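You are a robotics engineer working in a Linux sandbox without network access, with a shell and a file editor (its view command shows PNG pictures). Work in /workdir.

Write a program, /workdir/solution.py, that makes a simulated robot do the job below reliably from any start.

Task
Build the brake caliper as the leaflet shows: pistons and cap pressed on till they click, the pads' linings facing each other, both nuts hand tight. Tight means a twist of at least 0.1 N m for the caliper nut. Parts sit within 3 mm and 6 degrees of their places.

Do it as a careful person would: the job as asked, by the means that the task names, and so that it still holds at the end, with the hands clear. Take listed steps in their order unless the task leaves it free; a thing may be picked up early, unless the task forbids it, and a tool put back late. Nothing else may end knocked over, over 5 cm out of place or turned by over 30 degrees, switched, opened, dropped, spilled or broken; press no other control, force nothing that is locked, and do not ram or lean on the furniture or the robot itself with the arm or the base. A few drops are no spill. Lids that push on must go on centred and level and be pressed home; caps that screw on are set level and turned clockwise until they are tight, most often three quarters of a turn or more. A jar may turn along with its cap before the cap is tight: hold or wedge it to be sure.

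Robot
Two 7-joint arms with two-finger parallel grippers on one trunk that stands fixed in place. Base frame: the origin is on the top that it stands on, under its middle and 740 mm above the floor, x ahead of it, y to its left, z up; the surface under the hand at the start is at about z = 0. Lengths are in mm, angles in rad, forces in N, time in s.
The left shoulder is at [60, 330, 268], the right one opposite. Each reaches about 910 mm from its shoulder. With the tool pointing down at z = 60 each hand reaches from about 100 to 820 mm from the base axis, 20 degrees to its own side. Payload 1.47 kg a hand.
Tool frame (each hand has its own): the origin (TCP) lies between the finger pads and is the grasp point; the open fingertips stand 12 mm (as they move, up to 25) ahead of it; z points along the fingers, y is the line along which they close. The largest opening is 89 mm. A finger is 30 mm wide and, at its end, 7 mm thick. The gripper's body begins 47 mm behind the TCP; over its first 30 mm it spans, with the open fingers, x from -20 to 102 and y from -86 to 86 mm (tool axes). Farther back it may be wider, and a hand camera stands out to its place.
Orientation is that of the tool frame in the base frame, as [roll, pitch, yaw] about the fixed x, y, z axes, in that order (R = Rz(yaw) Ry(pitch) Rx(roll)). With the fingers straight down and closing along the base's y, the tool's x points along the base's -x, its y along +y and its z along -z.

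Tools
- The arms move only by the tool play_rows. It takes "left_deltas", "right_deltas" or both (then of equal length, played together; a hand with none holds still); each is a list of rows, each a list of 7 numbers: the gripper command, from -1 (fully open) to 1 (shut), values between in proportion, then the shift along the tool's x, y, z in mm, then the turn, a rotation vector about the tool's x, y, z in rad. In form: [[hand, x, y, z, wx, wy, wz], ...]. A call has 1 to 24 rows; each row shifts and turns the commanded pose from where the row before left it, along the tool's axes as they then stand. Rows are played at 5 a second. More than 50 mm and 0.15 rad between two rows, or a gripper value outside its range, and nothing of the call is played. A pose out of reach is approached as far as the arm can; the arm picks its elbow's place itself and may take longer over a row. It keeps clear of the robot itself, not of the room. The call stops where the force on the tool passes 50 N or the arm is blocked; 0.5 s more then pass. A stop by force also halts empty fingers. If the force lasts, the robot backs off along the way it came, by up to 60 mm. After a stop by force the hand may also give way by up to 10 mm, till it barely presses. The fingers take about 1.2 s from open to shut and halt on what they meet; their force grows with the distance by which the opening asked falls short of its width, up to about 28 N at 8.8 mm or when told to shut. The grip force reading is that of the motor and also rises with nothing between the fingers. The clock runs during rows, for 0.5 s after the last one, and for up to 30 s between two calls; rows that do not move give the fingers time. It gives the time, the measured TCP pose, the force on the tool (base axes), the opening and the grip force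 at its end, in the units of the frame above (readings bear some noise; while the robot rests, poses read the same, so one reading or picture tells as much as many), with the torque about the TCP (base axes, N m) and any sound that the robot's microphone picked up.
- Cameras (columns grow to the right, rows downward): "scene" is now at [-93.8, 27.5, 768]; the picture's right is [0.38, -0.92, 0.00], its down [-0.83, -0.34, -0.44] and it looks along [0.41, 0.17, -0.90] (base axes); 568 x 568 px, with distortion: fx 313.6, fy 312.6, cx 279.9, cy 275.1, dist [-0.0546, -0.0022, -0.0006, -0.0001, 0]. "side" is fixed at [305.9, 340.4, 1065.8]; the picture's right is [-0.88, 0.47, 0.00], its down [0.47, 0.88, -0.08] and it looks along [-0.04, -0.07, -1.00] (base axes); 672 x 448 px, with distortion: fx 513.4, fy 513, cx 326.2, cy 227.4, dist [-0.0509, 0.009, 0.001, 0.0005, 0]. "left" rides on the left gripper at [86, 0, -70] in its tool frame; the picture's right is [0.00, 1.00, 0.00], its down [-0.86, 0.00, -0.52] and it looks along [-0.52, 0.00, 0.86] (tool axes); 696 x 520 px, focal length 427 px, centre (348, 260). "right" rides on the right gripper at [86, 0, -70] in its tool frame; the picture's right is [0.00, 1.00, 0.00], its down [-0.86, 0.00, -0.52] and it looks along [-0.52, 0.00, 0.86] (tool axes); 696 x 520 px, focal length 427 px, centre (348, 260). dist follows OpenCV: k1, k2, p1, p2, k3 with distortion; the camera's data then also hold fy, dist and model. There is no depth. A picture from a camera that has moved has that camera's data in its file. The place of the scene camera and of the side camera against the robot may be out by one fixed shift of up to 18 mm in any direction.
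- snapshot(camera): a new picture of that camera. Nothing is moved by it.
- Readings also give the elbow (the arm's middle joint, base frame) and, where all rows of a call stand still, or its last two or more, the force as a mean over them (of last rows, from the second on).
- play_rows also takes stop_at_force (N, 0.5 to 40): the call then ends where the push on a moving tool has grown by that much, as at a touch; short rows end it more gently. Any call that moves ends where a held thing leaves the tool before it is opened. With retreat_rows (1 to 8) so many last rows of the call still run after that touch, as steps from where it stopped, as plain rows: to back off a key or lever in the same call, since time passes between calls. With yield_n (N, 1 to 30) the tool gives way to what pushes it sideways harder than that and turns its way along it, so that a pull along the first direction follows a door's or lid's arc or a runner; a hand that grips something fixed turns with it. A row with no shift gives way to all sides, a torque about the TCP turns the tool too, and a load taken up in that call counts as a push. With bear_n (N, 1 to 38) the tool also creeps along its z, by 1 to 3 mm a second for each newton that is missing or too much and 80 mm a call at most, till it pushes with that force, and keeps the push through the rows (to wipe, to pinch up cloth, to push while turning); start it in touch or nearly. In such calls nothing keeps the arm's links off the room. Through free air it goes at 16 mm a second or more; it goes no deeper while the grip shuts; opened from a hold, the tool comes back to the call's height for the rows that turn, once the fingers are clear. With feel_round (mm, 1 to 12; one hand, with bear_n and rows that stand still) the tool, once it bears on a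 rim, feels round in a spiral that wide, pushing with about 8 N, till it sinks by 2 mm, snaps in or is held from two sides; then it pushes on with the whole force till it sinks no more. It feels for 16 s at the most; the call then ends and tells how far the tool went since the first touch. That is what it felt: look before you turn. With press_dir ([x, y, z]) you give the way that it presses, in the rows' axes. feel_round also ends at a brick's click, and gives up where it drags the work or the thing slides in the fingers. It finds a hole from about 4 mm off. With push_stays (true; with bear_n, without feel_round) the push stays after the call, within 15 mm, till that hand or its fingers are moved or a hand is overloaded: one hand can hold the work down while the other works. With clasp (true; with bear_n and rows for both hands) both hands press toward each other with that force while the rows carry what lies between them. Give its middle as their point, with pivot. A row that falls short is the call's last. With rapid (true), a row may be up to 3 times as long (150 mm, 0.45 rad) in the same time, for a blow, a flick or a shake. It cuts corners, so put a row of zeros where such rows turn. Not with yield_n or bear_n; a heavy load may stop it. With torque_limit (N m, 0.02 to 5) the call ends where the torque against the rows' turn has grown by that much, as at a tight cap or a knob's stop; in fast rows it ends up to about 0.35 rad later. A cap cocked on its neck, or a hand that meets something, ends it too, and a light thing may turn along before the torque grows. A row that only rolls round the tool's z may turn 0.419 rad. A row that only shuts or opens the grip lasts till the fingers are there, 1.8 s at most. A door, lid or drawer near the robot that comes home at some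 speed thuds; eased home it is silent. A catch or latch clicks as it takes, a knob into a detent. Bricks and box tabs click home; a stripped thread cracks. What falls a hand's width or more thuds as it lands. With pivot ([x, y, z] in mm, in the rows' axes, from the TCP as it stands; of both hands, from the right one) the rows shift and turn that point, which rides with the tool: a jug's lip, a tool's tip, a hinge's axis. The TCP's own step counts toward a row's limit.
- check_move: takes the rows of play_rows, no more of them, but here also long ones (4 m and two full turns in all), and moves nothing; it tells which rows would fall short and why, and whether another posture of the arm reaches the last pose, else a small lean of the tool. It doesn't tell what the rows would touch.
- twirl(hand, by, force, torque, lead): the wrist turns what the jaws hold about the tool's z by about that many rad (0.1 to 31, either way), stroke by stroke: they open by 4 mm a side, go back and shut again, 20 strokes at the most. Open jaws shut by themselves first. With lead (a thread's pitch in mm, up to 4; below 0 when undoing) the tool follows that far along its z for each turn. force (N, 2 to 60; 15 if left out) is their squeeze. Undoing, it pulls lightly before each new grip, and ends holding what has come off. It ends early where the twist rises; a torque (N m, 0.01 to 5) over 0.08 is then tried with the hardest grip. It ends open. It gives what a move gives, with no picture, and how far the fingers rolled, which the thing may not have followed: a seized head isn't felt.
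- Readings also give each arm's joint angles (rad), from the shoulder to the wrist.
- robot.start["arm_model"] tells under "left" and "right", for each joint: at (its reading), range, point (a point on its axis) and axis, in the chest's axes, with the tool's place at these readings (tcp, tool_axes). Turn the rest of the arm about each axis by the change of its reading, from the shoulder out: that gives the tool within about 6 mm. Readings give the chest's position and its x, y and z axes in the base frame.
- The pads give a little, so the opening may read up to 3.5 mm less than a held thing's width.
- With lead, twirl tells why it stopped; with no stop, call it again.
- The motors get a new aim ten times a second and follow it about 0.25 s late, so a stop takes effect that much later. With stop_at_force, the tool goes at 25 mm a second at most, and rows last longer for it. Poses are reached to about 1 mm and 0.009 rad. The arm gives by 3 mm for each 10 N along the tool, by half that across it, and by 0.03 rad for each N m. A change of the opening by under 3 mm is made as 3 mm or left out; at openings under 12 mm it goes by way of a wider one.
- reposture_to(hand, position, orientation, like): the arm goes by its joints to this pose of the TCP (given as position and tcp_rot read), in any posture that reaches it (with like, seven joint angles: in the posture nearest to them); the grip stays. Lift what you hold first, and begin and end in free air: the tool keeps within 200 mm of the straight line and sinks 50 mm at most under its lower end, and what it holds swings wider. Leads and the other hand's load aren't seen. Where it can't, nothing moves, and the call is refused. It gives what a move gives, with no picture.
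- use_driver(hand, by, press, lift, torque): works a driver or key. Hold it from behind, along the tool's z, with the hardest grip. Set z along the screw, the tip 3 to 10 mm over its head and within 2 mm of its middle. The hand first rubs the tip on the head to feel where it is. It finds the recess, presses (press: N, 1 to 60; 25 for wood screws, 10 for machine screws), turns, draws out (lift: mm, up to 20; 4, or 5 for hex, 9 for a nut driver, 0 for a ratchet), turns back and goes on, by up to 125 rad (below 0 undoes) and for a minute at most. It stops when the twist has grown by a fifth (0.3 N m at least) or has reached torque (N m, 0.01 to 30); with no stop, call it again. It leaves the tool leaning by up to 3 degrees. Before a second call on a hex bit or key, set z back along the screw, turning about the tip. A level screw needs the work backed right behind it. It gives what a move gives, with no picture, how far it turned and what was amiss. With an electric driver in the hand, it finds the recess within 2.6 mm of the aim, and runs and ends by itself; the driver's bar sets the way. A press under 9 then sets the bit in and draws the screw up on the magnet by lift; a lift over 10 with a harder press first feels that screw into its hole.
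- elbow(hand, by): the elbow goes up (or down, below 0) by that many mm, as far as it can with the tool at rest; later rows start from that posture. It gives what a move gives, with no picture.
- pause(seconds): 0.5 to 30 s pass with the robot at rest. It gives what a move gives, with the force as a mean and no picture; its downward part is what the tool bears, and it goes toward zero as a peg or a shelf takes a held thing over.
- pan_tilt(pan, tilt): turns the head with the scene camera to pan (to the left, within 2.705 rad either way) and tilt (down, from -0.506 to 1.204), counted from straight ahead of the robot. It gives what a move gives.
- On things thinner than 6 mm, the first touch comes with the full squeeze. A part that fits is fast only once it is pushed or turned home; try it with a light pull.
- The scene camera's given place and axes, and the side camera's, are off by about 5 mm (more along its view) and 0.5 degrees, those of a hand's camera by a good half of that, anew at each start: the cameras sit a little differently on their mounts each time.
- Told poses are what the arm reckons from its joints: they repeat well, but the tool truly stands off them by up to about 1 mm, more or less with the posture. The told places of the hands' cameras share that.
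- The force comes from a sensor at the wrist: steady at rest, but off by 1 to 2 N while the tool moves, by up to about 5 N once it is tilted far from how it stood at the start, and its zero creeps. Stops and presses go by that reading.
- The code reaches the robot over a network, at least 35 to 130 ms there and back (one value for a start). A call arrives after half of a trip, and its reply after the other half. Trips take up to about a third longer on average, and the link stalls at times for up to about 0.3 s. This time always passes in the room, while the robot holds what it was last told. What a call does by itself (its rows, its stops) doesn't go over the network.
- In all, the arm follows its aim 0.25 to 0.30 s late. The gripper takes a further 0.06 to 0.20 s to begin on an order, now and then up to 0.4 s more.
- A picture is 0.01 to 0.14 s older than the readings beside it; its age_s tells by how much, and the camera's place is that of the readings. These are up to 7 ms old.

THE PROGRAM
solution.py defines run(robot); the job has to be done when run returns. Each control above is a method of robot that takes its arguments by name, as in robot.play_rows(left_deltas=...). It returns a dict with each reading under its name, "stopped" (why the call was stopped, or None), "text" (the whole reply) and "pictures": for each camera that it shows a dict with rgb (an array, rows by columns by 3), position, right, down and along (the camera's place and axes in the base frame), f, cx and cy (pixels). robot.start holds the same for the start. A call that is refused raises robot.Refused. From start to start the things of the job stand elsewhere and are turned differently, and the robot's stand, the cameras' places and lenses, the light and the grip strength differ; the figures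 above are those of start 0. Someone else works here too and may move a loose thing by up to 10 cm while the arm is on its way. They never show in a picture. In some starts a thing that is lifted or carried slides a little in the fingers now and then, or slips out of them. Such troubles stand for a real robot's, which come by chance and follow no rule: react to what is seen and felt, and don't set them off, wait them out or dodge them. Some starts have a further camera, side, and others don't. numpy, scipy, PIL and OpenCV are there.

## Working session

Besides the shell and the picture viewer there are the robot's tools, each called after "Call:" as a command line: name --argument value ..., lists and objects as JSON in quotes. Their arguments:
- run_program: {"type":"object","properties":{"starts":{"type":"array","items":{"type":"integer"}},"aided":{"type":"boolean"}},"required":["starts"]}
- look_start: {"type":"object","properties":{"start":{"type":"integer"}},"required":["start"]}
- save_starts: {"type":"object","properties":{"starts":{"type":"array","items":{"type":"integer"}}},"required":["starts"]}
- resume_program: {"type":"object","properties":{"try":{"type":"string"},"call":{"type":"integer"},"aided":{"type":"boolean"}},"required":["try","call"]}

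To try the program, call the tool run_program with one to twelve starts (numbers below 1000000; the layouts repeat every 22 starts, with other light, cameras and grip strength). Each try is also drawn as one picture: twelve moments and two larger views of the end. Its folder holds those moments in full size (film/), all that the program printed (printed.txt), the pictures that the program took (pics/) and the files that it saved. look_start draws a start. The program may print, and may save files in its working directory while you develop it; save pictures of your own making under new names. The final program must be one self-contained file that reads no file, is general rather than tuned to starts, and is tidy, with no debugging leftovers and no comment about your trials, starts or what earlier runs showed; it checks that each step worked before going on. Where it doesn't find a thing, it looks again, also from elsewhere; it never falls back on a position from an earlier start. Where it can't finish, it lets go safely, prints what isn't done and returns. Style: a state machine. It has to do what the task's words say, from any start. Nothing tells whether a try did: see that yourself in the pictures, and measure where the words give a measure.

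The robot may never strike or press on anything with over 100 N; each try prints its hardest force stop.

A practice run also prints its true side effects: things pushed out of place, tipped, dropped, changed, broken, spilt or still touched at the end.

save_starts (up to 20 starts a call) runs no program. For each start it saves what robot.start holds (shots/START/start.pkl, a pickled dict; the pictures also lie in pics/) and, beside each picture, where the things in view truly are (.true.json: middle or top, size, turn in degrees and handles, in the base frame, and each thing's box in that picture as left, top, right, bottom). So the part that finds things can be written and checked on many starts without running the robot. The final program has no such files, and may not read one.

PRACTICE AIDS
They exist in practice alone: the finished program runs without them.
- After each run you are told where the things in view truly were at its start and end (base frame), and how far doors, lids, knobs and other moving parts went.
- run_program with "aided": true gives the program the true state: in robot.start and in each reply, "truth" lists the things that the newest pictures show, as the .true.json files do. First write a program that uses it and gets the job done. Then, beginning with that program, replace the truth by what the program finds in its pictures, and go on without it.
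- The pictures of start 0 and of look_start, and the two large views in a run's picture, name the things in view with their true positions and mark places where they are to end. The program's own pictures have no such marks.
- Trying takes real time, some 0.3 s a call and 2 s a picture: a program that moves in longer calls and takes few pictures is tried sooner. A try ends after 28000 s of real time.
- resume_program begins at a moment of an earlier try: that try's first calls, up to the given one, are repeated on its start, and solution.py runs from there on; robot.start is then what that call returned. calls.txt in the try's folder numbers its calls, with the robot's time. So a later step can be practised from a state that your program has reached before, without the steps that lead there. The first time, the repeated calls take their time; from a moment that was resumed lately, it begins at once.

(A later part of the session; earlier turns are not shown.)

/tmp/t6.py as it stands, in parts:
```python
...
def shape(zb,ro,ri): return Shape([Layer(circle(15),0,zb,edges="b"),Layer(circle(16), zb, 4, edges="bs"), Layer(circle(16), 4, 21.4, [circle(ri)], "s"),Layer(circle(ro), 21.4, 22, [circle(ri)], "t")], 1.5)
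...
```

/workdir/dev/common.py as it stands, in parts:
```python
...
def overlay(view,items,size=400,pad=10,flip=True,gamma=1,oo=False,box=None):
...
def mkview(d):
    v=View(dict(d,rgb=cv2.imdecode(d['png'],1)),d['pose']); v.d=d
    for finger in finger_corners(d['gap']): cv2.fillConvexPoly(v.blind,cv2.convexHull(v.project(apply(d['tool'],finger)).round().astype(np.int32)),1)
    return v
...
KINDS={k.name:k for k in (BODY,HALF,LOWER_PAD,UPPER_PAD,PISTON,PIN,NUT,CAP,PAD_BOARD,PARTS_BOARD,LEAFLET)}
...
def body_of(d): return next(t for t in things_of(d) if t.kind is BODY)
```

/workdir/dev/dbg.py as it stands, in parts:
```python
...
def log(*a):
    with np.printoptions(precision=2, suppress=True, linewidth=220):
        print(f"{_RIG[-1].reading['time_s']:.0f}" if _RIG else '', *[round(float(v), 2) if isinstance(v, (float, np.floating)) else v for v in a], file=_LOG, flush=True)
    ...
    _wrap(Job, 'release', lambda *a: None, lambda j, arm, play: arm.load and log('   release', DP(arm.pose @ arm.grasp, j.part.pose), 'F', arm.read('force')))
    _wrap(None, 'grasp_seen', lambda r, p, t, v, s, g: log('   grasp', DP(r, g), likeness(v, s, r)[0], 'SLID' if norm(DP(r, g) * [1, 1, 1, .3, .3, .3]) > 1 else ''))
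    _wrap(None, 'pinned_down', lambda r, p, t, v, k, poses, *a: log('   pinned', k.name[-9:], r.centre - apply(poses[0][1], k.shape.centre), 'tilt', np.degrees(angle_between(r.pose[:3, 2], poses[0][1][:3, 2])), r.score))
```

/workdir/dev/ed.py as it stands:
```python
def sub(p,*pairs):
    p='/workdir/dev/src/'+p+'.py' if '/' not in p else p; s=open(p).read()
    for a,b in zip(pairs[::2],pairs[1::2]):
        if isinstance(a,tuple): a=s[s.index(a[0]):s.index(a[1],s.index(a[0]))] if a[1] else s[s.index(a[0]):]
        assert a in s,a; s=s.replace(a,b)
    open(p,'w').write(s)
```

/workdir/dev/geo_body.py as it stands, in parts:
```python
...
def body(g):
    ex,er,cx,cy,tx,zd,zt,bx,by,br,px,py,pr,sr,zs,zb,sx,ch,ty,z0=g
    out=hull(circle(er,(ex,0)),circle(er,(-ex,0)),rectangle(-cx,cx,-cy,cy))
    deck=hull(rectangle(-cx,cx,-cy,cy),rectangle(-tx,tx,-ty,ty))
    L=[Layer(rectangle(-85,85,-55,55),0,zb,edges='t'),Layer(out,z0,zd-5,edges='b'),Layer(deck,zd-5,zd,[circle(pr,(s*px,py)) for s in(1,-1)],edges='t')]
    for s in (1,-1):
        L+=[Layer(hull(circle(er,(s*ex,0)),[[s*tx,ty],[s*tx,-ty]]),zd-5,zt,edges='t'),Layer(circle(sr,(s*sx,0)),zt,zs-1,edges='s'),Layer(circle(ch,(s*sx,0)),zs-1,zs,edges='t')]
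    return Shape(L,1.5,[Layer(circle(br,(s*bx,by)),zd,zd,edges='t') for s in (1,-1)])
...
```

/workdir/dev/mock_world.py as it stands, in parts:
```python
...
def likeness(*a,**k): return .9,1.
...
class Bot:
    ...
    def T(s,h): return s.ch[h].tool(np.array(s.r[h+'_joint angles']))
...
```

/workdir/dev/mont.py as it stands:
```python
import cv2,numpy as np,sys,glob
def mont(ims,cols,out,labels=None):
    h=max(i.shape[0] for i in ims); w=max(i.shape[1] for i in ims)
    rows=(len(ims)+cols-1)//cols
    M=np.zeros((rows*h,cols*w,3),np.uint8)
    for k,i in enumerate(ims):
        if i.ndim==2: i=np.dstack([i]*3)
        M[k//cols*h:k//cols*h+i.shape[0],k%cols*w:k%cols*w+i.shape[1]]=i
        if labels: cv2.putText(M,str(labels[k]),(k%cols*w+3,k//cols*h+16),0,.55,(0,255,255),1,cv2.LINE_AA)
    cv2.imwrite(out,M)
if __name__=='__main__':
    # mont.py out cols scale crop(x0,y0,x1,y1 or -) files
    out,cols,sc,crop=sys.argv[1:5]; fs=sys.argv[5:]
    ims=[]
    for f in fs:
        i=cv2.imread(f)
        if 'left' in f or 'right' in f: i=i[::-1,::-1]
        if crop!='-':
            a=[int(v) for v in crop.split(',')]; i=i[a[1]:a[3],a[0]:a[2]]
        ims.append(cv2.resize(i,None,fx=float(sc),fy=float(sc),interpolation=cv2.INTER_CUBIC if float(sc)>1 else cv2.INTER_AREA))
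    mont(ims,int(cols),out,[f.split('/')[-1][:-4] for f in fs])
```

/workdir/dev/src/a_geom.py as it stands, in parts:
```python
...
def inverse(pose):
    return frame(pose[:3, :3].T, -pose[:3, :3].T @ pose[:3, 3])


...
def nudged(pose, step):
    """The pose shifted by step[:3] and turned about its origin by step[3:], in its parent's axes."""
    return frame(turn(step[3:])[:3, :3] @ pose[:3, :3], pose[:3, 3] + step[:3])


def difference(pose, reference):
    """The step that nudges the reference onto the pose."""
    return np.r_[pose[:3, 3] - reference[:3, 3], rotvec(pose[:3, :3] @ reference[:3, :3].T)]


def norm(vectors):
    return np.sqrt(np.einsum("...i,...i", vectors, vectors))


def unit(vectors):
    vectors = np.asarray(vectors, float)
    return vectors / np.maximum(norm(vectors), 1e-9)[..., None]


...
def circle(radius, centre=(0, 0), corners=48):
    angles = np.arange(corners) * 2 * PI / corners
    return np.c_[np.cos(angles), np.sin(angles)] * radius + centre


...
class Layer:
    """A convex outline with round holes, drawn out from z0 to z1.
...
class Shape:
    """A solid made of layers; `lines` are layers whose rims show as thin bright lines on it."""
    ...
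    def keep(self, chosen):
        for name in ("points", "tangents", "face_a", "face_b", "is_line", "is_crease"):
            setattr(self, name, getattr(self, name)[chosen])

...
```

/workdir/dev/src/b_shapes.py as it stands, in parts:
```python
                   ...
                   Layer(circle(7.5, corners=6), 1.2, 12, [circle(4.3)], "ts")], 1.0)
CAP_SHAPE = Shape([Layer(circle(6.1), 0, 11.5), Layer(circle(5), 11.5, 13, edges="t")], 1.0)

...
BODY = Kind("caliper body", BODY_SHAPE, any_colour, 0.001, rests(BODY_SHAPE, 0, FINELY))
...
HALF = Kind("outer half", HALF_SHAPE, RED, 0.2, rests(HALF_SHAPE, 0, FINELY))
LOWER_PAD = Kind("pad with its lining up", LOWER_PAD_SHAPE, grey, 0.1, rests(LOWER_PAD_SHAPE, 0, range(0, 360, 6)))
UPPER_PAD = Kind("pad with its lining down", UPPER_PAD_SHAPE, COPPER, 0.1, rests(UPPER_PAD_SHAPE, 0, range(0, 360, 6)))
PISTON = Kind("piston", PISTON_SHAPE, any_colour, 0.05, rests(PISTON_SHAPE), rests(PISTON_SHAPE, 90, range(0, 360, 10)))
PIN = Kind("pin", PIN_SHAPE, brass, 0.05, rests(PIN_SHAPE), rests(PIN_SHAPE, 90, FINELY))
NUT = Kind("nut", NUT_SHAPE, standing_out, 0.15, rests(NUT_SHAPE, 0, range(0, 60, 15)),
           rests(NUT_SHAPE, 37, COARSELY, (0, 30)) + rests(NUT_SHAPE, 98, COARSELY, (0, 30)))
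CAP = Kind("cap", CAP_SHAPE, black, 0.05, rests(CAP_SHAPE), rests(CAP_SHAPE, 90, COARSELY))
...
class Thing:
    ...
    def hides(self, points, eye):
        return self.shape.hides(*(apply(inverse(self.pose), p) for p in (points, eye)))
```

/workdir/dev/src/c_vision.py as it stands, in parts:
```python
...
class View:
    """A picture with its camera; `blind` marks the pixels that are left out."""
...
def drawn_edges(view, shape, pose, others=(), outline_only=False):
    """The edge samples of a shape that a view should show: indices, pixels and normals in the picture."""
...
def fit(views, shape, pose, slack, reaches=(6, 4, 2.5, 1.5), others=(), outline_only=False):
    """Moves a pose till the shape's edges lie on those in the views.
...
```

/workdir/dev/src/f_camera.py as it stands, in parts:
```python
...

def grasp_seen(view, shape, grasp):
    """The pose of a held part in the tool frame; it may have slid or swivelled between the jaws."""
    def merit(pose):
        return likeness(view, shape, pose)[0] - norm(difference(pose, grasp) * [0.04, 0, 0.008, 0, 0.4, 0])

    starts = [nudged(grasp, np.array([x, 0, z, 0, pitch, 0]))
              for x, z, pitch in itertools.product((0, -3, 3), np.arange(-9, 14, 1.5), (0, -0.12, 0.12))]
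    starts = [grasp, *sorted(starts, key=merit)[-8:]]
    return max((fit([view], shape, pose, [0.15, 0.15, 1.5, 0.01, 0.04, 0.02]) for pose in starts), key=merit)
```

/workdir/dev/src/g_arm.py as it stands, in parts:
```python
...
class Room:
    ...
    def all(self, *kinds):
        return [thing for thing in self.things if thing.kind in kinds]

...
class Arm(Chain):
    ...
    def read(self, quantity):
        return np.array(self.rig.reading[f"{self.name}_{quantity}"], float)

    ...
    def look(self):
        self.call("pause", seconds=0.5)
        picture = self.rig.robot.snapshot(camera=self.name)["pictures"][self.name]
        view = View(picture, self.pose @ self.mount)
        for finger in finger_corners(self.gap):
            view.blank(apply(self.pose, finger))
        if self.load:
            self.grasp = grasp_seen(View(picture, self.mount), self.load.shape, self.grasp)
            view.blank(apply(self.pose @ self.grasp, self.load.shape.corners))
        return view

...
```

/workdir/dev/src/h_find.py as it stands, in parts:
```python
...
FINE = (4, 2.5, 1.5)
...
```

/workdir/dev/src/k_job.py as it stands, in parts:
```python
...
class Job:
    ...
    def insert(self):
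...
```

```bash
cd /workdir/dev; python3 - <<'E'
from ed import sub
sub('b_shapes','''PISTON_SHAPE = Shape([Layer(circle(16), 0, 4, edges="bs"), Layer(circle(16), 4, 21.4, [circle(12.4)], "s"),
                      Layer(circle(15.6), 21.4, 22, [circle(12.4)], "t")], 1.5)''','''PISTON_SHAPE = Shape([Layer(circle(15), 0, 1, edges=""), Layer(circle(16), 1, 4, edges="bs"),
                      Layer(circle(16), 4, 21.4, [circle(12.4)], "s"), Layer(circle(15.6), 21.4, 22, [circle(12.4)], "t")], 1.5)''')
E
cat > /tmp/t7.py <<'E'
import sys,re; sys.path.insert(0,'/workdir/dev')
from common import *
H=[o for o in pickle.load(open('/tmp/held.pkl','rb')) if '309' not in o['run']]
def DP(a, b): return difference(a, b) * [1, 1, 1, 57.3, 57.3, 57.3]
for kind in (PISTON,PIN,LOWER_PAD,UPPER_PAD,HALF,NUT,CAP):
    R=[];T=[];S=kind.shape; jumps=[]; sides=[]
    for o in H:
        if o['kind']!=kind.name: continue
        d=o['views'][1]
        if abs(o['delta'][0])>2: jumps.append((o['run'][:3]+o['run'][9:],o['delta'][[0,2,4]].tolist()))
        if abs(o['delta'][4])>3.0 or (abs(o['delta'][2])>1.5 and abs(o['delta'][0])<2): continue
        g=nudged(d['grasp'],-o['delta']/[1,1,1,57.3,57.3,57.3]); v=View(dict(d,rgb=cv2.imdecode(d['png'],1)),inverse(d['tool'])@d['pose'])
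        p=fit([v],S,g,[3,.15,3,.01,.04,.02]); p=fit([v],S,p,[3,.15,3,.01,.04,.02],FINE)
        ahead=unit(d['tool'][:3,0]*[1,1,0]); w=d['tool'][:3,:3]@(p-g)[:3,3]
        R.append([w@ahead,w[2],DP(p,g)[4],likeness(v,S,p)[0]])
        idx=drawn_edges(v,S,p)[0]; sides.append((~S.is_crease[idx]).sum())
        if o['rel'] is not None: T.append((o['dt'],o['rel'][:3]@ahead,o['rel'][:3]@np.cross(Z,ahead),(d['tool'][:3,:3]@(p-o['views'][2]['grasp'])[:3,3])@ahead))
    R=np.array(R);T=np.array(T); print(kind.name,len(R),'mean',R.mean(0),'std',R.std(0),'sides',np.percentile(sides,[10,50,90]))
    print('   jumps',jumps); k=T[:,0]>np.median(T[:,0])+1.6
    print('   touched',k.sum(),[tuple(x) for x in T[k][:,1:].round(1).tolist()])
E
python3 /tmp/t7.py
```

```text
piston 63 mean [-0.75 -0.6  -0.05  0.88] std [0.53 0.62 0.52 0.06] sides [0.2 2.  4. ]
   jumps [('030304', [-3.0, 5.02, -0.59]), ('030316', [-2.99, 3.99, -1.0])]
   touched 18 [(1.1, 0.1, -0.9), (1.2, -0.4, -0.6), (-0.1, 0.7, -0.1), (1.4, -0.4, -1.4), (1.4, -0.1, -0.3), (0.5, -0.1, -1.1), (0.5, -0.8, -0.5), (-1.1, -0.5, 1.1), (1.1, -0.4, -1.1), (0.6, 0.3, -0.7), (0.7, -0.3, -1.0), (2.4, -0.1, -1.8), (1.8, -0.5, -1.6), (0.5, -0.1, -0.9), (0.6, 0.2, -0.6), (-4.7, 0.3, 3.2), (1.3, 0.2, -1.0), (0.2, -0.3, -0.9)]
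pin 57 mean [ 0.28  0.18 -0.01  0.75] std [1.03 0.94 0.72 0.07] sides [ 2.  23.  38.4]
   jumps []
   touched 23 [(-0.5, -0.2, -0.3), (2.2, -0.1, -1.1), (-0.5, -0.4, 0.2), (0.9, -0.6, 1.0), (0.9, -0.8, -0.2), (-2.6, 0.1, 1.6), (-3.2, 0.2, 2.5), (1.0, -0.2, 1.3), (3.5, -0.2, -1.0), (-2.7, -0.4, -0.2), (1.0, 0.1, -0.9), (3.0, 0.2, -0.5), (2.8, 0.1, -0.5), (0.4, -0.2, 0.8), (5.9, -0.0, -0.6), (-3.1, -0.2, 2.0), (-2.5, -0.3, 1.7), (2.9, 0.3, -0.9), (1.6, 0.5, -1.1), (-1.8, -0.6, 0.0), (-0.5, -0.4, 0.3), (-2.1, -0.2, 1.7), (0.2, -0.4, 0.0)]
pad with its lining up 27 mean [-0.22 -0.22  0.07  0.7 ] std [0.28 0.35 0.19 0.09] sides [0. 0. 0.]
   jumps [('030307', [2.84, 3.83, 0.59])]
   touched 0 []
pad with its lining down 29 mean [-0.11 -0.18  0.01  0.69] std [0.44 0.41 0.4  0.05] sides [0. 0. 0.]
   jumps [('023231', [-3.02, 1.52, -0.16])]
   touched 0 []
outer half 27 mean [-0.07 -0.17 -0.06  0.61] std [0.32 0.45 0.29 0.04] sides [4.  5.  7.4]
   jumps []
   touched 1 [(-0.8, -1.0, -0.1)]
nut 54 mean [-1.98 -1.75 -1.01  0.72] std [1.56 1.43 1.22 0.07] sides [0. 0. 0.]
   jumps []
   touched 10 [(1.8, -0.2, 0.1), (-1.8, -0.6, -1.1), (0.2, 0.3, -3.2), (0.5, -0.1, -3.6), (1.8, -0.2, 1.1), (1.4, 0.9, -3.2), (-0.1, -0.3, -0.5), (-0.3, -0.1, -3.1), (-0.4, -0.2, -1.8), (0.9, 0.2, -3.5)]
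cap 22 mean [-3.01 -3.08 -0.28  0.74] std [1.05 0.95 0.6  0.05] sides [ 2.   2.  11.4]
   jumps []
   touched 4 [(-0.5, -0.7, -1.1), (1.3, 0.2, -3.1), (3.2, -0.3, -3.8), (0.5, -0.1, -2.4)]
```

```bash
cd /workdir/dev; cp -r src /tmp/src_before; python3 - <<'E'
from ed import sub
sub('a_geom','return index[~self.hides(self.points[index], eye)]','return index[~self.hides((self.points + 0.15 * (self.face_a + self.face_b))[index], eye)]')
E
python3 /tmp/t7.py | grep -v jumps; cat > /tmp/t5.py <<'E'
import sys,re; sys.path.insert(0,'/workdir/dev')
from common import *
H=pickle.load(open('/tmp/held.pkl','rb'))
ims=[]
for K,st in ((NUT,9),(CAP,4),(PIN,9)):
  for o in [o for o in H if o['kind']==K.name][::st][:6]:
    d=o['views'][1]; v=View(dict(d,rgb=cv2.imdecode(d['png'],1)),inverse(d['tool'])@d['pose'])
    ims.append(overlay(v,[(K.shape,d['grasp'])],size=330 if K is not PIN else 600,pad=6,gamma=.6))
mont(ims,6,'/workdir/v/a.png')
E
python3 /tmp/t5.py
```

```text
piston 63 mean [-0.73 -0.6   0.02  0.88] std [0.58 0.67 0.44 0.04] sides [18. 26. 26.]
   touched 18 [(1.1, 0.1, -0.9), (1.2, -0.4, -0.6), (-0.1, 0.7, 0.1), (1.4, -0.4, -1.4), (1.4, -0.1, -0.3), (0.5, -0.1, -1.1), (0.5, -0.8, -0.3), (-1.1, -0.5, 1.2), (1.1, -0.4, -1.1), (0.6, 0.3, -0.8), (0.7, -0.3, -1.0), (2.4, -0.1, -1.7), (1.8, -0.5, -1.5), (0.5, -0.1, -0.7), (0.6, 0.2, -0.6), (-4.7, 0.3, 1.8), (1.3, 0.2, -1.0), (0.2, -0.3, -0.8)]
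pin 57 mean [0.29 0.05 0.   0.79] std [1.23 1.26 0.81 0.07] sides [70. 70. 70.]
   touched 23 [(-0.5, -0.2, -1.7), (2.2, -0.1, -0.5), (-0.5, -0.4, 0.1), (0.9, -0.6, 1.6), (0.9, -0.8, -0.5), (-2.6, 0.1, 2.1), (-3.2, 0.2, 2.6), (1.0, -0.2, 2.4), (3.5, -0.2, -1.0), (-2.7, -0.4, 0.1), (1.0, 0.1, -0.3), (3.0, 0.2, -1.7), (2.8, 0.1, -0.1), (0.4, -0.2, 0.3), (5.9, -0.0, -0.7), (-3.1, -0.2, 2.1), (-2.5, -0.3, 2.6), (2.9, 0.3, -0.6), (1.6, 0.5, -1.3), (-1.8, -0.6, -0.5), (-0.5, -0.4, 0.5), (-2.1, -0.2, 2.2), (0.2, -0.4, 0.7)]
pad with its lining up 27 mean [-0.23 -0.23  0.07  0.7 ] std [0.29 0.34 0.19 0.09] sides [0. 0. 0.]
   touched 0 []
pad with its lining down 29 mean [-0.11 -0.18  0.    0.69] std [0.45 0.42 0.4  0.05] sides [0. 0. 0.]
   touched 0 []
outer half 27 mean [-0.07 -0.17 -0.06  0.61] std [0.32 0.45 0.29 0.04] sides [8. 8. 8.]
   touched 1 [(-0.8, -1.0, -0.1)]
nut 54 mean [-2.04 -1.78 -1.03  0.72] std [1.58 1.4  1.21 0.07] sides [0. 0. 0.]
   touched 10 [(1.8, -0.2, 0.1), (-1.8, -0.6, -1.1), (0.2, 0.3, -3.6), (0.5, -0.1, -3.6), (1.8, -0.2, 1.1), (1.4, 0.9, -3.1), (-0.1, -0.3, -0.5), (-0.3, -0.1, -3.1), (-0.4, -0.2, -1.8), (0.9, 0.2, -3.6)]
cap 22 mean [-3.18 -3.19 -0.43  0.75] std [0.96 0.83 0.57 0.05] sides [22. 22. 22.]
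   touched 4 [(-0.5, -0.7, -2.4), (1.3, 0.2, -2.6), (3.2, -0.3, -4.2), (0.5, -0.1, -2.3)]
```

View /workdir/v/a.png

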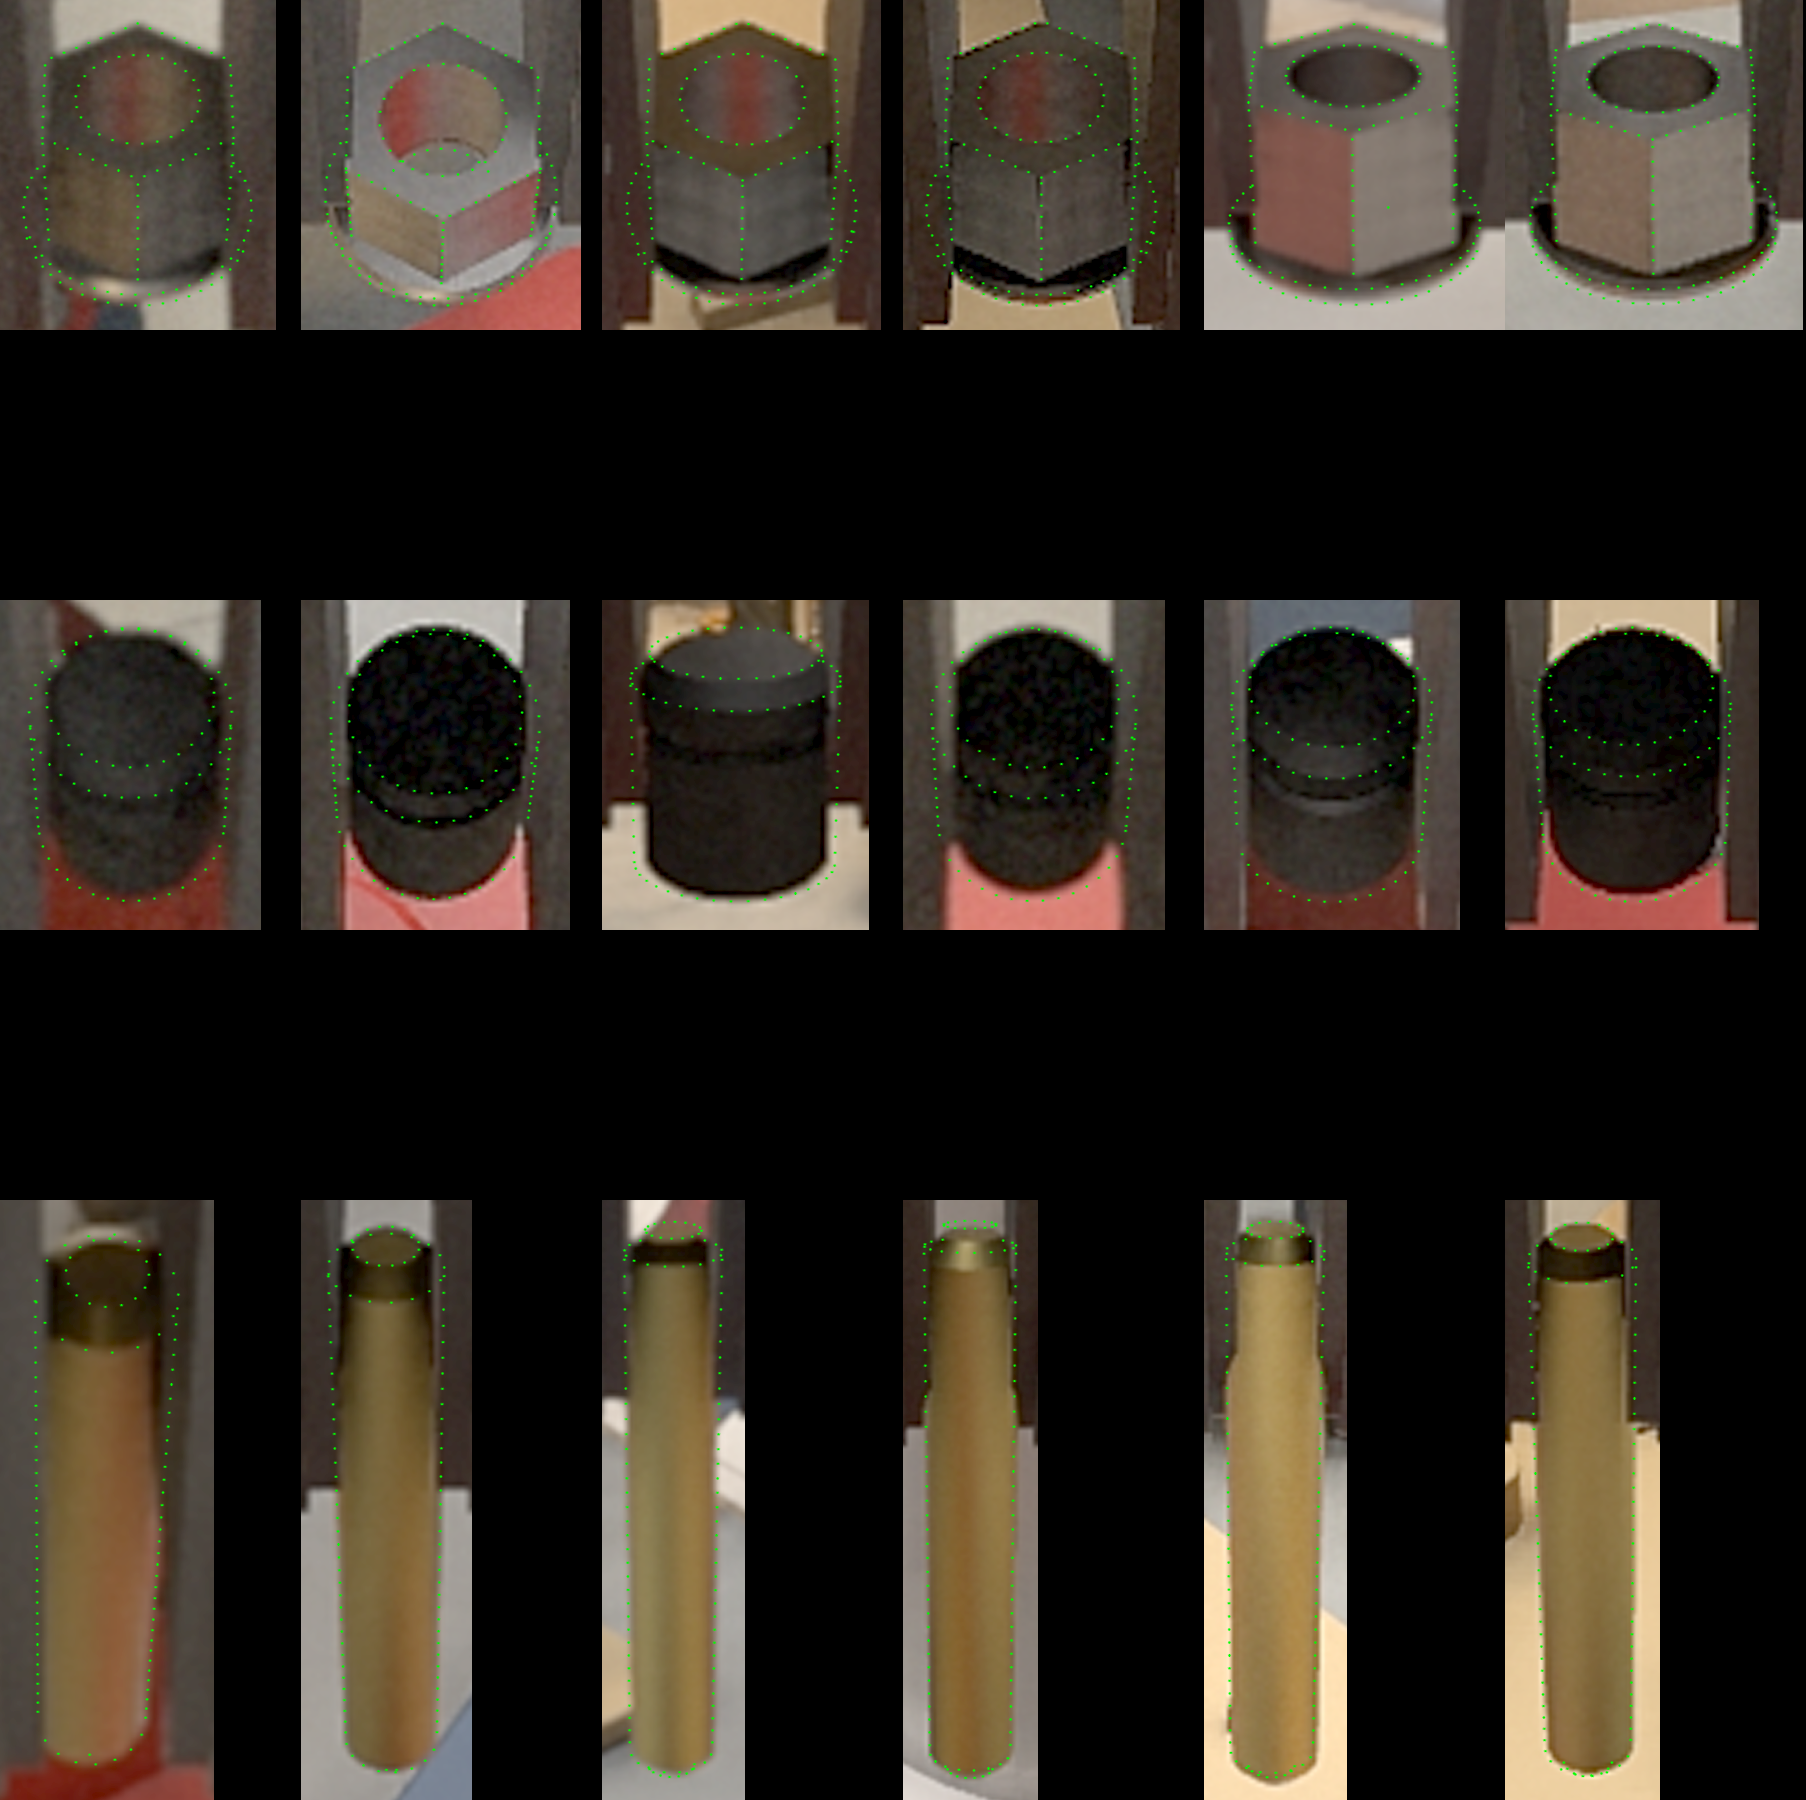

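```bash
cd /workdir/dev; cat src/h_find.py; cat > /tmp/t5.py <<'E'
import sys,re; sys.path.insert(0,'/workdir/dev')
from common import *
H=pickle.load(open('/tmp/held.pkl','rb'))
ims=[]
for K,st,n in ((CAP,2,12),):
  for o in [o for o in H if o['kind']==K.name][::st][:n]:
    d=o['views'][0]; v=mkview(d); p=next(p for n_,p,h in o['views'][1]['things'] if h)
    ims.append(overlay(v,[(K.shape,p)],size=300,pad=5,gamma=.5))
mont(ims,6,'/workdir/v/a.png')
E
python3 /tmp/t5.py
```

```text
# --------------------------------------------------------------------------- finding things

TABLE = np.array([(70, -540), (500, 620)], float)
BACK_OF_TABLE = np.array([(380, -250), (680, 550)], float)
SURE, DOUBTFUL = 0.58, 0.45
MOUNTS = np.array([(60, 330), (60, -330), (0, 0)])
FINE = (4, 2.5, 1.5)


def slack_of(kind, height):
    return [10, 10, height, kind.wobble, kind.wobble, 0.2]


def along_sight(view, shape, pose, rise):
    """The pose raised without changing its place in the view."""
    sight = view.eye - apply(pose, shape.centre)
    return shift(*sight * rise / sight[2]) @ pose


def colour_share(view, thing, others):
    """What share of the thing's image has its colour. A pin that stands among other things mirrors theirs."""
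    if thing.kind is PIN and abs(thing.pose[2, 2]) > 0.7 and others:
        return 1.0
    rim = cv2.convexHull(np.float32(drawn_edges(view, thing.shape, thing.pose, others)[1]))[:, 0]
    middle = (rim.min(0) + rim.max(0)) / 2
    inner, outer = (sample(view.smooth, np.vstack([middle + (rim - middle) * size for size in sizes]))
                    for sizes in ((0.25, 0.5, 0.75), (1.7, 2.2)))
    return thing.kind.colour(inner, outer).mean()


def rated(views, kind, pose, others=()):
    """The thing at that pose, with a score for how much the views look like it."""
    thing = Thing(kind, pose)
    scores, shares = np.array([likeness(view, kind.shape, pose, others) for view in views]).T
    if shares.max() > 0:
        scores *= [0.4 + 0.6 * colour_share(view, thing, others) if share else 0 for view, share in zip(views, shares)]
        thing.score = float(np.average(scores, weights=shares) * np.sqrt(shares.max()))
    return thing


def is_free(things, view, kind, point):
    """Whether a thing of the kind could lie at the point and be seen there."""
    if norm(MOUNTS - point[:2]).min() < 70:
        return False
    sight = point + unit(view.eye - point) * np.r_[0, Shape.RAY_STEPS][:, None]
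    for thing in things:
        if thing.kind is PAD_BOARD and kind is not PARTS_BOARD:
            taken = norm(apply(inverse(thing.pose), point)[:2] - SOCKETS).min() < 13
        else:
            taken = thing.kind is not PARTS_BOARD and min(thing.distance(sight).min(), norm(thing.centre - point) - 8) < 5
        if taken:
            return False
    return True


def sightings(view, kind, ways, room, things, area=TABLE):
    """Rough poses at which a view may show a thing of the kind that is none of the known things, the best first."""
    shape = kind.shape
    seen = view.on_plane(np.array([(0, 0), (1, 0), (0, 0.7), (1, 0.7), (0.5, 1)]) * view.size, 0)[:, :2]
    low, high = np.maximum(seen.min(0), area[0]), np.minimum(seen.max(0), area[1])
    if (high <= low).any():
        return []
    plan = view.from_above(low - 2 * shape.radius, high + 2 * shape.radius,
                           min(view.scale_at([*(low + high) / 2, 0]), 30 / shape.radius, 2.0))
    for thing in things:
        if thing.kind not in (PAD_BOARD, PARTS_BOARD, LEAFLET):
            for layer in thing.shape.layers:
                plan.blank(apply(thing.pose, layer.corners))
    tiles = np.ceil((high - low) / (0.35 * view.eye[2] * max(1, shape.radius / np.ptp(shape.corners[:, 2])))).astype(int)
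    found = []
    for tile in np.ndindex(*tiles):
        place = low + (high - low) * np.add(tile, 0.5) / tiles
        poses = [shift(*place, room.floor(kind, place)) @ way for way in ways]
        found += search(plan, shape, poses, 0.55 * ((high - low) / tiles).max())[:12]
    found.sort(key=lambda entry: -entry[0])
    return (pose for _, pose in found if is_free(things, view, kind, apply(pose, shape.centre)))


def recognised(view, kind, ways, room, things, area=TABLE, places=3):
    """The likeliest sightings in a view, fitted and rated."""
    groups = {}
    for pose in sightings(view, kind, ways, room, things, area):
        place = next((key for key in groups if norm(key - pose[:3, 3]) < kind.shape.radius), tuple(pose[:3, 3]))
        if place in groups or len(groups) < places:
            groups.setdefault(place, []).append(pose)
    found = []
    for pose in (pose for group in groups.values() for pose in group[:3]):
        rise = room.floor(kind, apply(pose, kind.shape.centre)) - apply(pose, kind.shape.corners)[:, 2].min()
        pose = along_sight(view, kind.shape, pose, rise)
        centre = apply(pose, kind.shape.centre)
        reach = max(4.0, kind.shape.radius * view.scale_at(centre) / 14)
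        for start in (pose, shift(*centre) @ turn(PI * Z) @ shift(*-centre) @ pose):
            found.append(rated([view], kind, fit([view], kind.shape, start, slack_of(kind, 4 if kind is HALF else 0.1), (reach, 0.7 * reach, *FINE[1:]))))
    return sorted(found, key=lambda thing: -thing.score)


def distinct(things):
    """The things without those that take the place of an earlier one."""
    kept = []
    for thing in things:
        if all(norm(thing.centre - other.centre) > 1.4 * thing.shape.radius for other in kept):
            kept.append(thing)
    return kept


def pinned_down(views, kind, poses, others=()):
    """The best that can be made of some rough poses with views from different sides."""
    found = []
    for view, pose in poses:
        heights = [along_sight(view, kind.shape, pose, rise) for rise in np.arange(-12, 12.5, 1.5)]
        pose = max(heights, key=lambda option: sum(likeness(v, kind.shape, option, others)[0] for v in views))
        found.append(rated(views, kind, fit(views, kind.shape, pose, slack_of(kind, 3), (6, *FINE), others), others))
    return max(found, key=lambda thing: thing.score, default=None)


def pins_in_sockets(views, board):
    """Pins that may stand in the board's sockets. They hardly show against it, so they get the benefit of the doubt."""
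    poses = [board.pose @ shift(*socket, BOARD_TOP) for socket in SOCKETS]
    return [Thing(PIN, pose, 0.22 + max(rated([view], PIN, pose, [board]).score for view in views)) for pose in poses]


def leaflet_near(views, pose):
    """The leaflet's pose in the hand cameras' views, from the rough one that the scene camera gives."""
    def score(option):
        return rated(views, LEAFLET, option).score

    options = [nudged(pose, np.array([x, y, 0, 0, 0, angle]))
               for x, y, angle in itertools.product(range(-60, 25, 3), (-15, 0, 15), (-0.04, -0.02, 0, 0.02, 0.04))]
    return max((fit(views, LEAFLET_SHAPE, option, slack_of(LEAFLET, 0.1), (10, 6, 4, 2))
                for option in sorted(options, key=score)[-6:]), key=score)


def cloth_in(view):
    """A heap for the cloth that the scene camera shows, if there is any."""
    mask = cv2.morphologyEx(ORANGE(view.smooth, None).astype(np.uint8), cv2.MORPH_CLOSE, np.ones((3, 3)))
    mask = cv2.morphologyEx(mask, cv2.MORPH_OPEN, np.ones((9, 9)))
    heaps = []
    for contour in cv2.findContours(mask, cv2.RETR_EXTERNAL, cv2.CHAIN_APPROX_SIMPLE)[0]:
        outline = hull(view.on_plane(contour[:, 0], 15)[:, :2])
        middle = outline.mean(0)
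        if ConvexHull(outline).volume > 15000 and middle[0] > 400 and np.ptp(outline, axis=0).max() < 600:
            layers = [Layer((outline - middle) * size, 0, top, edges="t") for size, top in ((0.85, 30), (0.65, 110))]
            heaps.append(Thing(Kind("cloth", Shape(layers, 20), ORANGE, 0, []), shift(*middle)))
    return heaps
```

View /workdir/v/a.png

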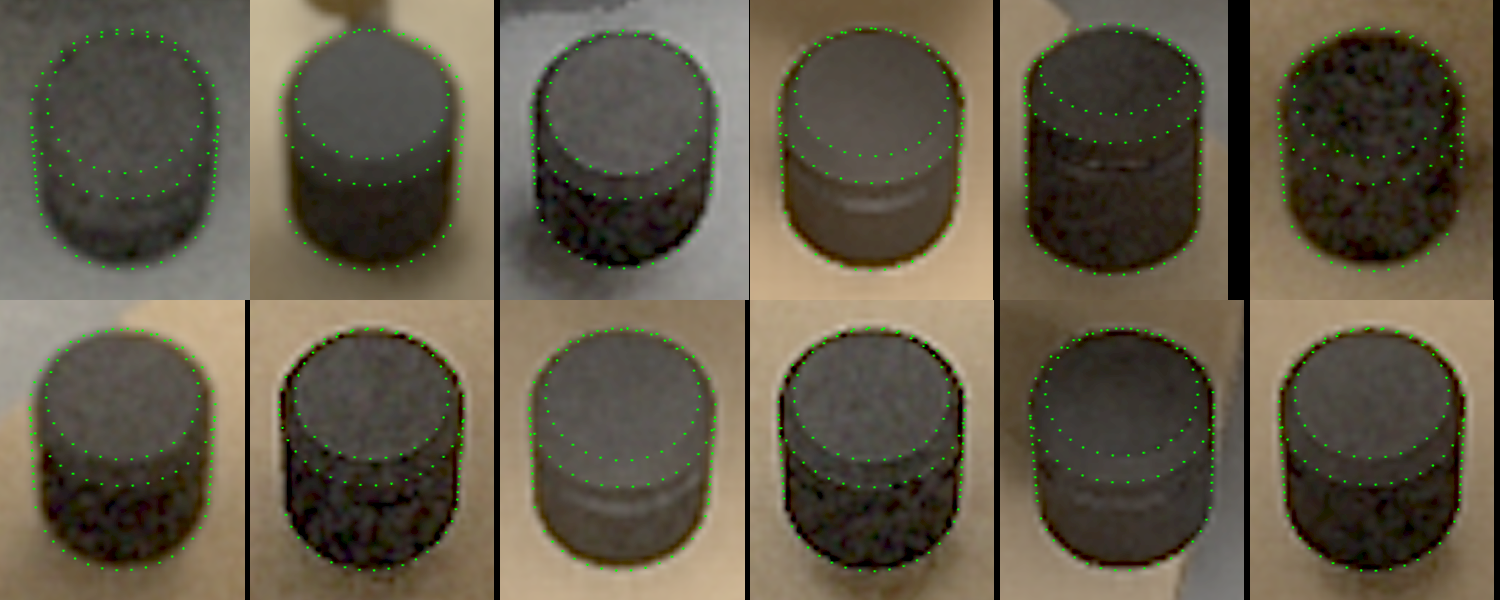

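```bash
cd /workdir/dev; python3 - <<'E'
from ed import sub
sub('b_shapes','Layer(circle(6.1), 0, 11.5)','Layer(circle(6), 0, 11.5)')
sub('f_camera',('def grasp_seen',None),'''def grasp_seen(view, shape, grasp, others):
    """The pose of a held part in the tool frame; it may have slid or swivelled between the jaws.

    Only a wide part shows by its size how far it is from the camera.
    """
    def merit(pose):
        return likeness(view, shape, pose, others)[0] - norm(difference(pose, grasp) * [doubt, 0, 0.008, 0, 0.4, 0])

    doubt, slack = (0.01, 1.5) if np.ptp(shape.corners[:, 1]) > 30 else (0.05, 0.15)
    starts = [nudged(grasp, np.array([x, 0, z, 0, pitch, 0]))
              for x, z, pitch in itertools.product((0, -3, 3), np.arange(-9, 14, 1.5), (0, -0.12, 0.12))]
    starts = [grasp, *sorted(starts, key=merit)[-8:]]
    return max((fit([view], shape, pose, [slack, 0.15, 1.5, 0.01, 0.04, 0.02], others=others) for pose in starts), key=merit)
''')
sub('g_arm','''            self.grasp = grasp_seen(View(picture, self.mount), self.load.shape, self.grasp)
''','''            bodies = [replace(body, pose=inverse(self.pose) @ body.pose) for body in self.room.all(BODY)]
            self.grasp = grasp_seen(View(picture, self.mount), self.load.shape, self.grasp, bodies)
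''')
s=open('dbg.py').read().replace("lambda r, p, t, v, s, g: log('   grasp', DP(r, g), likeness(v, s, r)[0], 'SLID' if norm(DP(r, g) * [1, 1, 1, .3, .3, .3]) > 1","lambda r, p, t, v, s, g, o: log('   grasp', DP(r, g), likeness(v, s, r, o)[0], 'SLID' if norm(DP(r, g) * [1, 1, 1, .3, .3, .3]) > 2"); open('dbg.py','w').write(s)
E
grep -n "grasp_seen" *.py | cut -c1-150
cat > /tmp/t8.py <<'E'
import sys,re; sys.path.insert(0,'/workdir/dev')
from common import *
from multiprocessing import Pool
H=[o for o in pickle.load(open('/tmp/held.pkl','rb')) if '309' not in o['run']]
def DP(a, b): return difference(a, b) * [1, 1, 1, 57.3, 57.3, 57.3]
def one(k):
    o=H[k]; S=KINDS[o['kind']].shape
    g=nudged(o['views'][1]['grasp'],-o['delta']/[1,1,1,57.3,57.3,57.3]); out=[]
    for d in o['views'][1:3]:
        v=View(dict(d,rgb=cv2.imdecode(d['png'],1)),inverse(d['tool'])@d['pose']); b=body_of(d); b.pose=inverse(d['tool'])@b.pose
        p=grasp_seen(v,S,g,[b]); out.append(DP(p,g)[[0,2,4]]); g=p
    ahead=unit(d['tool'][:3,0]*[1,1,0])
    return out, (d['tool'][:3,:3]@(g-d['grasp'])[:3,3])@ahead, None if o['rel'] is None else o['rel'][:3]@ahead
if __name__=='__main__':
  R=Pool(2).map(one,range(len(H)))
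  for kind in (PISTON,PIN,LOWER_PAD,UPPER_PAD,HALF,NUT,CAP):
    X=[(o,r) for o,r in zip(H,R) if o['kind']==kind.name]; md=np.median([o['dt'] for o,r in X if o['dt']])
    print(kind.name,'second look change',np.abs([r[0][1] for o,r in X]).mean(0),np.abs([r[0][1] for o,r in X]).max(0),'vs old',np.mean([r[1] for o,r in X]).round(2),np.std([r[1] for o,r in X]).round(2))
    for o,r in X:
        if abs(r[1])>(1.7 if kind is PISTON else .8) or norm(r[0][1])>1.5: print('    ',o['run'],o['delta'][[0,2,4]],*r[0],round(r[1],1),'needed',r[2] and round(r[2],1),o['dt'] and round(o['dt']-md))
E
python3 /tmp/t8.py
```

```text
dbg.py:66:    _wrap(None, 'grasp_seen', lambda r, p, t, v, s, g, o: log('   grasp', DP(r, g), likeness(v, s, r, o)[0], 'SLID' if norm(DP(r, g) * [1, 1
mock_world.py:34:def grasp_seen(v,s,g): return g
solution_029.py:725:def grasp_seen(view, shape, grasp):
solution_029.py:1032:            self.grasp = grasp_seen(View(picture, self.mount), self.load.shape, self.grasp)
solution_029.py:1812:    _wrap(None, 'grasp_seen', lambda r, p, t, v, s, g: log('   grasp', DP(r, g), likeness(v, s, r)[0], 'SLID' if norm(DP(r, g) * 
piston second look change [0.44 0.37 0.52] [ 3.11  3.16 11.8 ] vs old -0.4 1.07
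     023_start238 [-0.02 -0.64  0.67] [-0.84 -0.01  0.36] [-0.89  0.7  -0.54] -1.9 needed 0.4 -1
     029_start266 [-0.04 -0.23  1.21] [-0.41  0.06  1.13] [-1.11  0.55 -1.24] -1.5 needed 0.5 0
     029_start267 [-0.04  0.52  0.12] [-1.12  1.54 -0.43] [ 3.11 -3.16 -0.52] 2.6 needed 0.6 0
     029_start271 [ 0.   -0.5  -0.18] [-0.32 -0.16 -0.33] [-1.    1.04 -0.18] -1.9 needed 0.2 0
     029_start277 [-0.03 -0.27  0.85] [-0.41 -0.04  0.57] [-1.03  0.61 -2.08] -1.4 needed 0.6 7
     030_start304 [-3.    5.02 -0.59] [-1.66  3.63  0.12] [ 0.16 -0.17  0.2 ] 1.9 needed -4.7 83
     030_start304 [0.01 1.03 7.65] [ 2.91 -1.64  8.75] [ 0.54  0.01 -0.3 ] 3.8 needed -3.4 27
     030_start304 [-0.01  0.11  0.15] [-0.05  0.12  0.12] [ -2.8  -1.7 -11.8] -2.8 needed None None
     030_start316 [-2.99  3.99 -1.  ] [-0.89  1.83  0.06] [-0.34  0.47 -1.7 ] 2.4 needed None None
     030_start316 [ 0.01 -0.82  3.21] [ 1.28 -2.01  2.11] [-1.96  2.01 -0.64] -1.1 needed None None
     030_start316 [-0.02 -0.48  0.41] [-0.74  0.19 -1.49] [-1.81  1.72  0.76] -3.2 needed 0.1 -1
pin second look change [0.01 0.28 0.62] [0.08 3.31 6.92] vs old 0.02 0.19
     029_start264 [0.04 0.22 1.6 ] [0.04 0.33 1.83] [ 0.   -3.31 -6.37] -0.1 needed 1.0 5
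     029_start266 [-0.05 -1.07 -2.16] [-0.01  0.55  0.11] [ 0.01 -2.64 -4.53] 0.8 needed 0.9 -1
     029_start274 [ 0.02 -0.36  6.46] [ 0.03 -0.45  6.22] [ 0.01 -0.02  6.92] 0.9 needed -3.7 13
     030_start292 [-0.05  0.26 -1.06] [-0.06  0.18 -1.23] [ 0.05 -0.87 -1.82] 0.3 needed 2.9 5
     030_start307 [0.05 0.34 2.32] [ 0.05 -0.61  0.47] [0.08 0.67 1.46] 0.2 needed -2.1 2
pad with its lining up second look change [0.07 0.08 0.06] [0.2  0.39 0.22] vs old -0.19 0.25
     023_start237 [-0.08  4.07  0.69] [-1.2   5.32 -0.34] [-0.19  0.31 -0.12] -1.2 needed -0.2 0
pad with its lining down second look change [0.08 0.1  0.05] [0.4  0.46 0.24] vs old -0.03 0.26
     029_start264 [-0.1  -0.    0.04] [-1.27  1.19 -0.74] [ 0.14 -0.17  0.06] -1.0 needed -0.2 0
outer half second look change [0.03 0.07 0.06] [0.12 0.42 0.31] vs old -0.0 0.08
nut second look change [0.01 0.11 0.4 ] [0.06 1.26 3.27] vs old -0.0 0.04
     023_start237 [-0.01 -0.77 -3.11] [-0.01 -0.81 -3.29] [-0.01  0.73  3.23] -0.0 needed -0.2 0
     023_start246 [-0.01  0.19 -0.77] [-0.02  0.17 -0.87] [-0.02 -0.5  -1.8 ] -0.1 needed -1.8 17
     023_start246 [-0.01  0.61  2.12] [-0.01  0.61  2.14] [ 0.01 -0.17 -1.59] 0.0 needed 0.3 0
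     029_start266 [-0.02  0.18 -0.95] [-0.01 -0.06 -2.18] [-0.   -0.97 -1.87] -0.3 needed 0.4 0
     029_start278 [-0.    0.21  0.88] [-0.    0.22  0.91] [-0.01 -1.26 -3.27] -0.0 needed -0.5 0
cap second look change [0.02 0.46 1.35] [0.04 1.18 6.66] vs old 0.05 0.15
     023_start237 [0.   0.43 1.14] [0.   0.38 0.99] [-0.03 -0.7  -1.37] -0.0 needed -0.4 1
     023_start246 [-0.   -0.66 -8.92] [-0.02  0.2  -0.63] [ 0.01 -0.05  0.13] 0.8 needed 0.9 -1
     029_start278 [ 0.    0.29 -0.42] [ 0.01  0.25 -0.41] [-0.01 -1.18 -6.66] 0.0 needed 0.2 -1
     029_start279 [-0.    0.68  1.28] [-0.    0.6   0.81] [-0.   -1.05 -4.38] 0.0 needed -0.6 1
     030_start303 [-0.    0.33  0.03] [ 0.   -0.88 -8.19] [-0.01 -1.03 -5.27] 0.0 needed -0.4 1
     030_start305 [-0.   -1.35 -7.23] [-0.03 -1.46 -7.78] [-0.01 -0.85 -4.69] -0.0 needed -1.4 3
     030_start307 [-0.    0.3   1.73] [-0.01  0.25  1.52] [-0.04 -0.65 -2.34] -0.0 needed 0.2 -2
     030_start312 [-0.01 -0.12 -7.22] [-0.01 -0.25 -7.81] [ 0.   -0.57 -2.92] 0.0 needed 2.4 8
```

```bash
cd /workdir/dev; sed -i 's/def grasp_seen(v,s,g): return g/def grasp_seen(v,s,g,o): return g/' mock_world.py; cat > /tmp/t9.py <<'E'
import sys,re; sys.path.insert(0,'/workdir/dev')
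from common import *
H=[o for o in pickle.load(open('/tmp/held.pkl','rb')) if o['kind']=='piston' and '309' not in o['run']]
def shape(b,s,t=True):
    S=Shape([Layer(circle(15), 0, 1, edges=""), Layer(circle(16), 1, 4, edges=b+s),Layer(circle(16), 4, 21.4, [circle(12.4)], s), Layer(circle(15.6), 21.4, 22, [circle(12.4)], "t")], 1.5)
    if not t: S.keep((S.points[:,2]<21.9)|(norm(S.points[:,:2])<14))
    return S
D=[]
for o in H:
    if abs(o['delta'][4])>2.0 or (abs(o['delta'][2])>1.5 and abs(o['delta'][0])<2) or (o['rel'] is None and '316' not in o['run']): continue
    g=nudged(o['views'][1]['grasp'],-o['delta']/[1,1,1,57.3,57.3,57.3]); vs=[]
    for d in o['views'][1:3]:
        b=body_of(d); b.pose=inverse(d['tool'])@b.pose
        vs.append((View(dict(d,rgb=cv2.imdecode(d['png'],1)),inverse(d['tool'])@d['pose']),[b]))
    D.append((o,vs,g))
for name,S in (('all',shape('b','s')),('top+bottom',shape('b','')),('top',shape('','')),('inner+bottom',shape('b','',False))):
  for slack in (1.5,.3):
    R=[];T=[]
    for o,vs,g in D:
        d=o['views'][2]; ahead=unit(d['tool'][:3,0]*[1,1,0]); r=[]
        for v,b in vs:
            p=fit([v],S,g,[slack,.15,1.5,.01,.04,.02],others=b); r.append((d['tool'][:3,:3]@(p-g)[:3,3])@ahead)
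            if len(r)==1 and o['dt'] and 5.5<o['dt']<30: T.append((d['tool'][:3,:3]@(p-d['grasp'])[:3,3])@ahead+o['rel'][:3]@ahead)
        R.append(r)
    R=np.array(R); dd=R[:,1]-R[:,0]; print(name,slack,'mean',R.mean(0),'std',R.std(0),'diff',dd.std().round(2),np.abs(dd).max().round(2),'resid',np.round([np.mean(T),np.std(T)],2))
E
python3 /tmp/t9.py
```

```text
all 1.5 mean [-0.69 -0.59] std [0.53 0.55] diff 0.28 1.18 resid [0.14 0.48]
all 0.3 mean [-0.22 -0.16] std [0.18 0.15] diff 0.12 0.47 resid [0.62 0.73]
top+bottom 1.5 mean [-0.69 -0.55] std [0.48 0.49] diff 0.31 1.4 resid [0.12 0.48]
top+bottom 0.3 mean [-0.18 -0.13] std [0.15 0.14] diff 0.12 0.48 resid [0.66 0.76]
top 1.5 mean [-0.31 -0.34] std [0.5  0.45] diff 0.23 0.93 resid [0.51 0.58]
top 0.3 mean [-0.04 -0.04] std [0.14 0.13] diff 0.06 0.23 resid [0.8 0.8]
inner+bottom 1.5 mean [-0.66 -0.54] std [0.48 0.45] diff 0.4 1.7 resid [0.15 0.48]
inner+bottom 0.3 mean [-0.18 -0.14] std [0.14 0.13] diff 0.09 0.34 resid [0.66 0.74]
```

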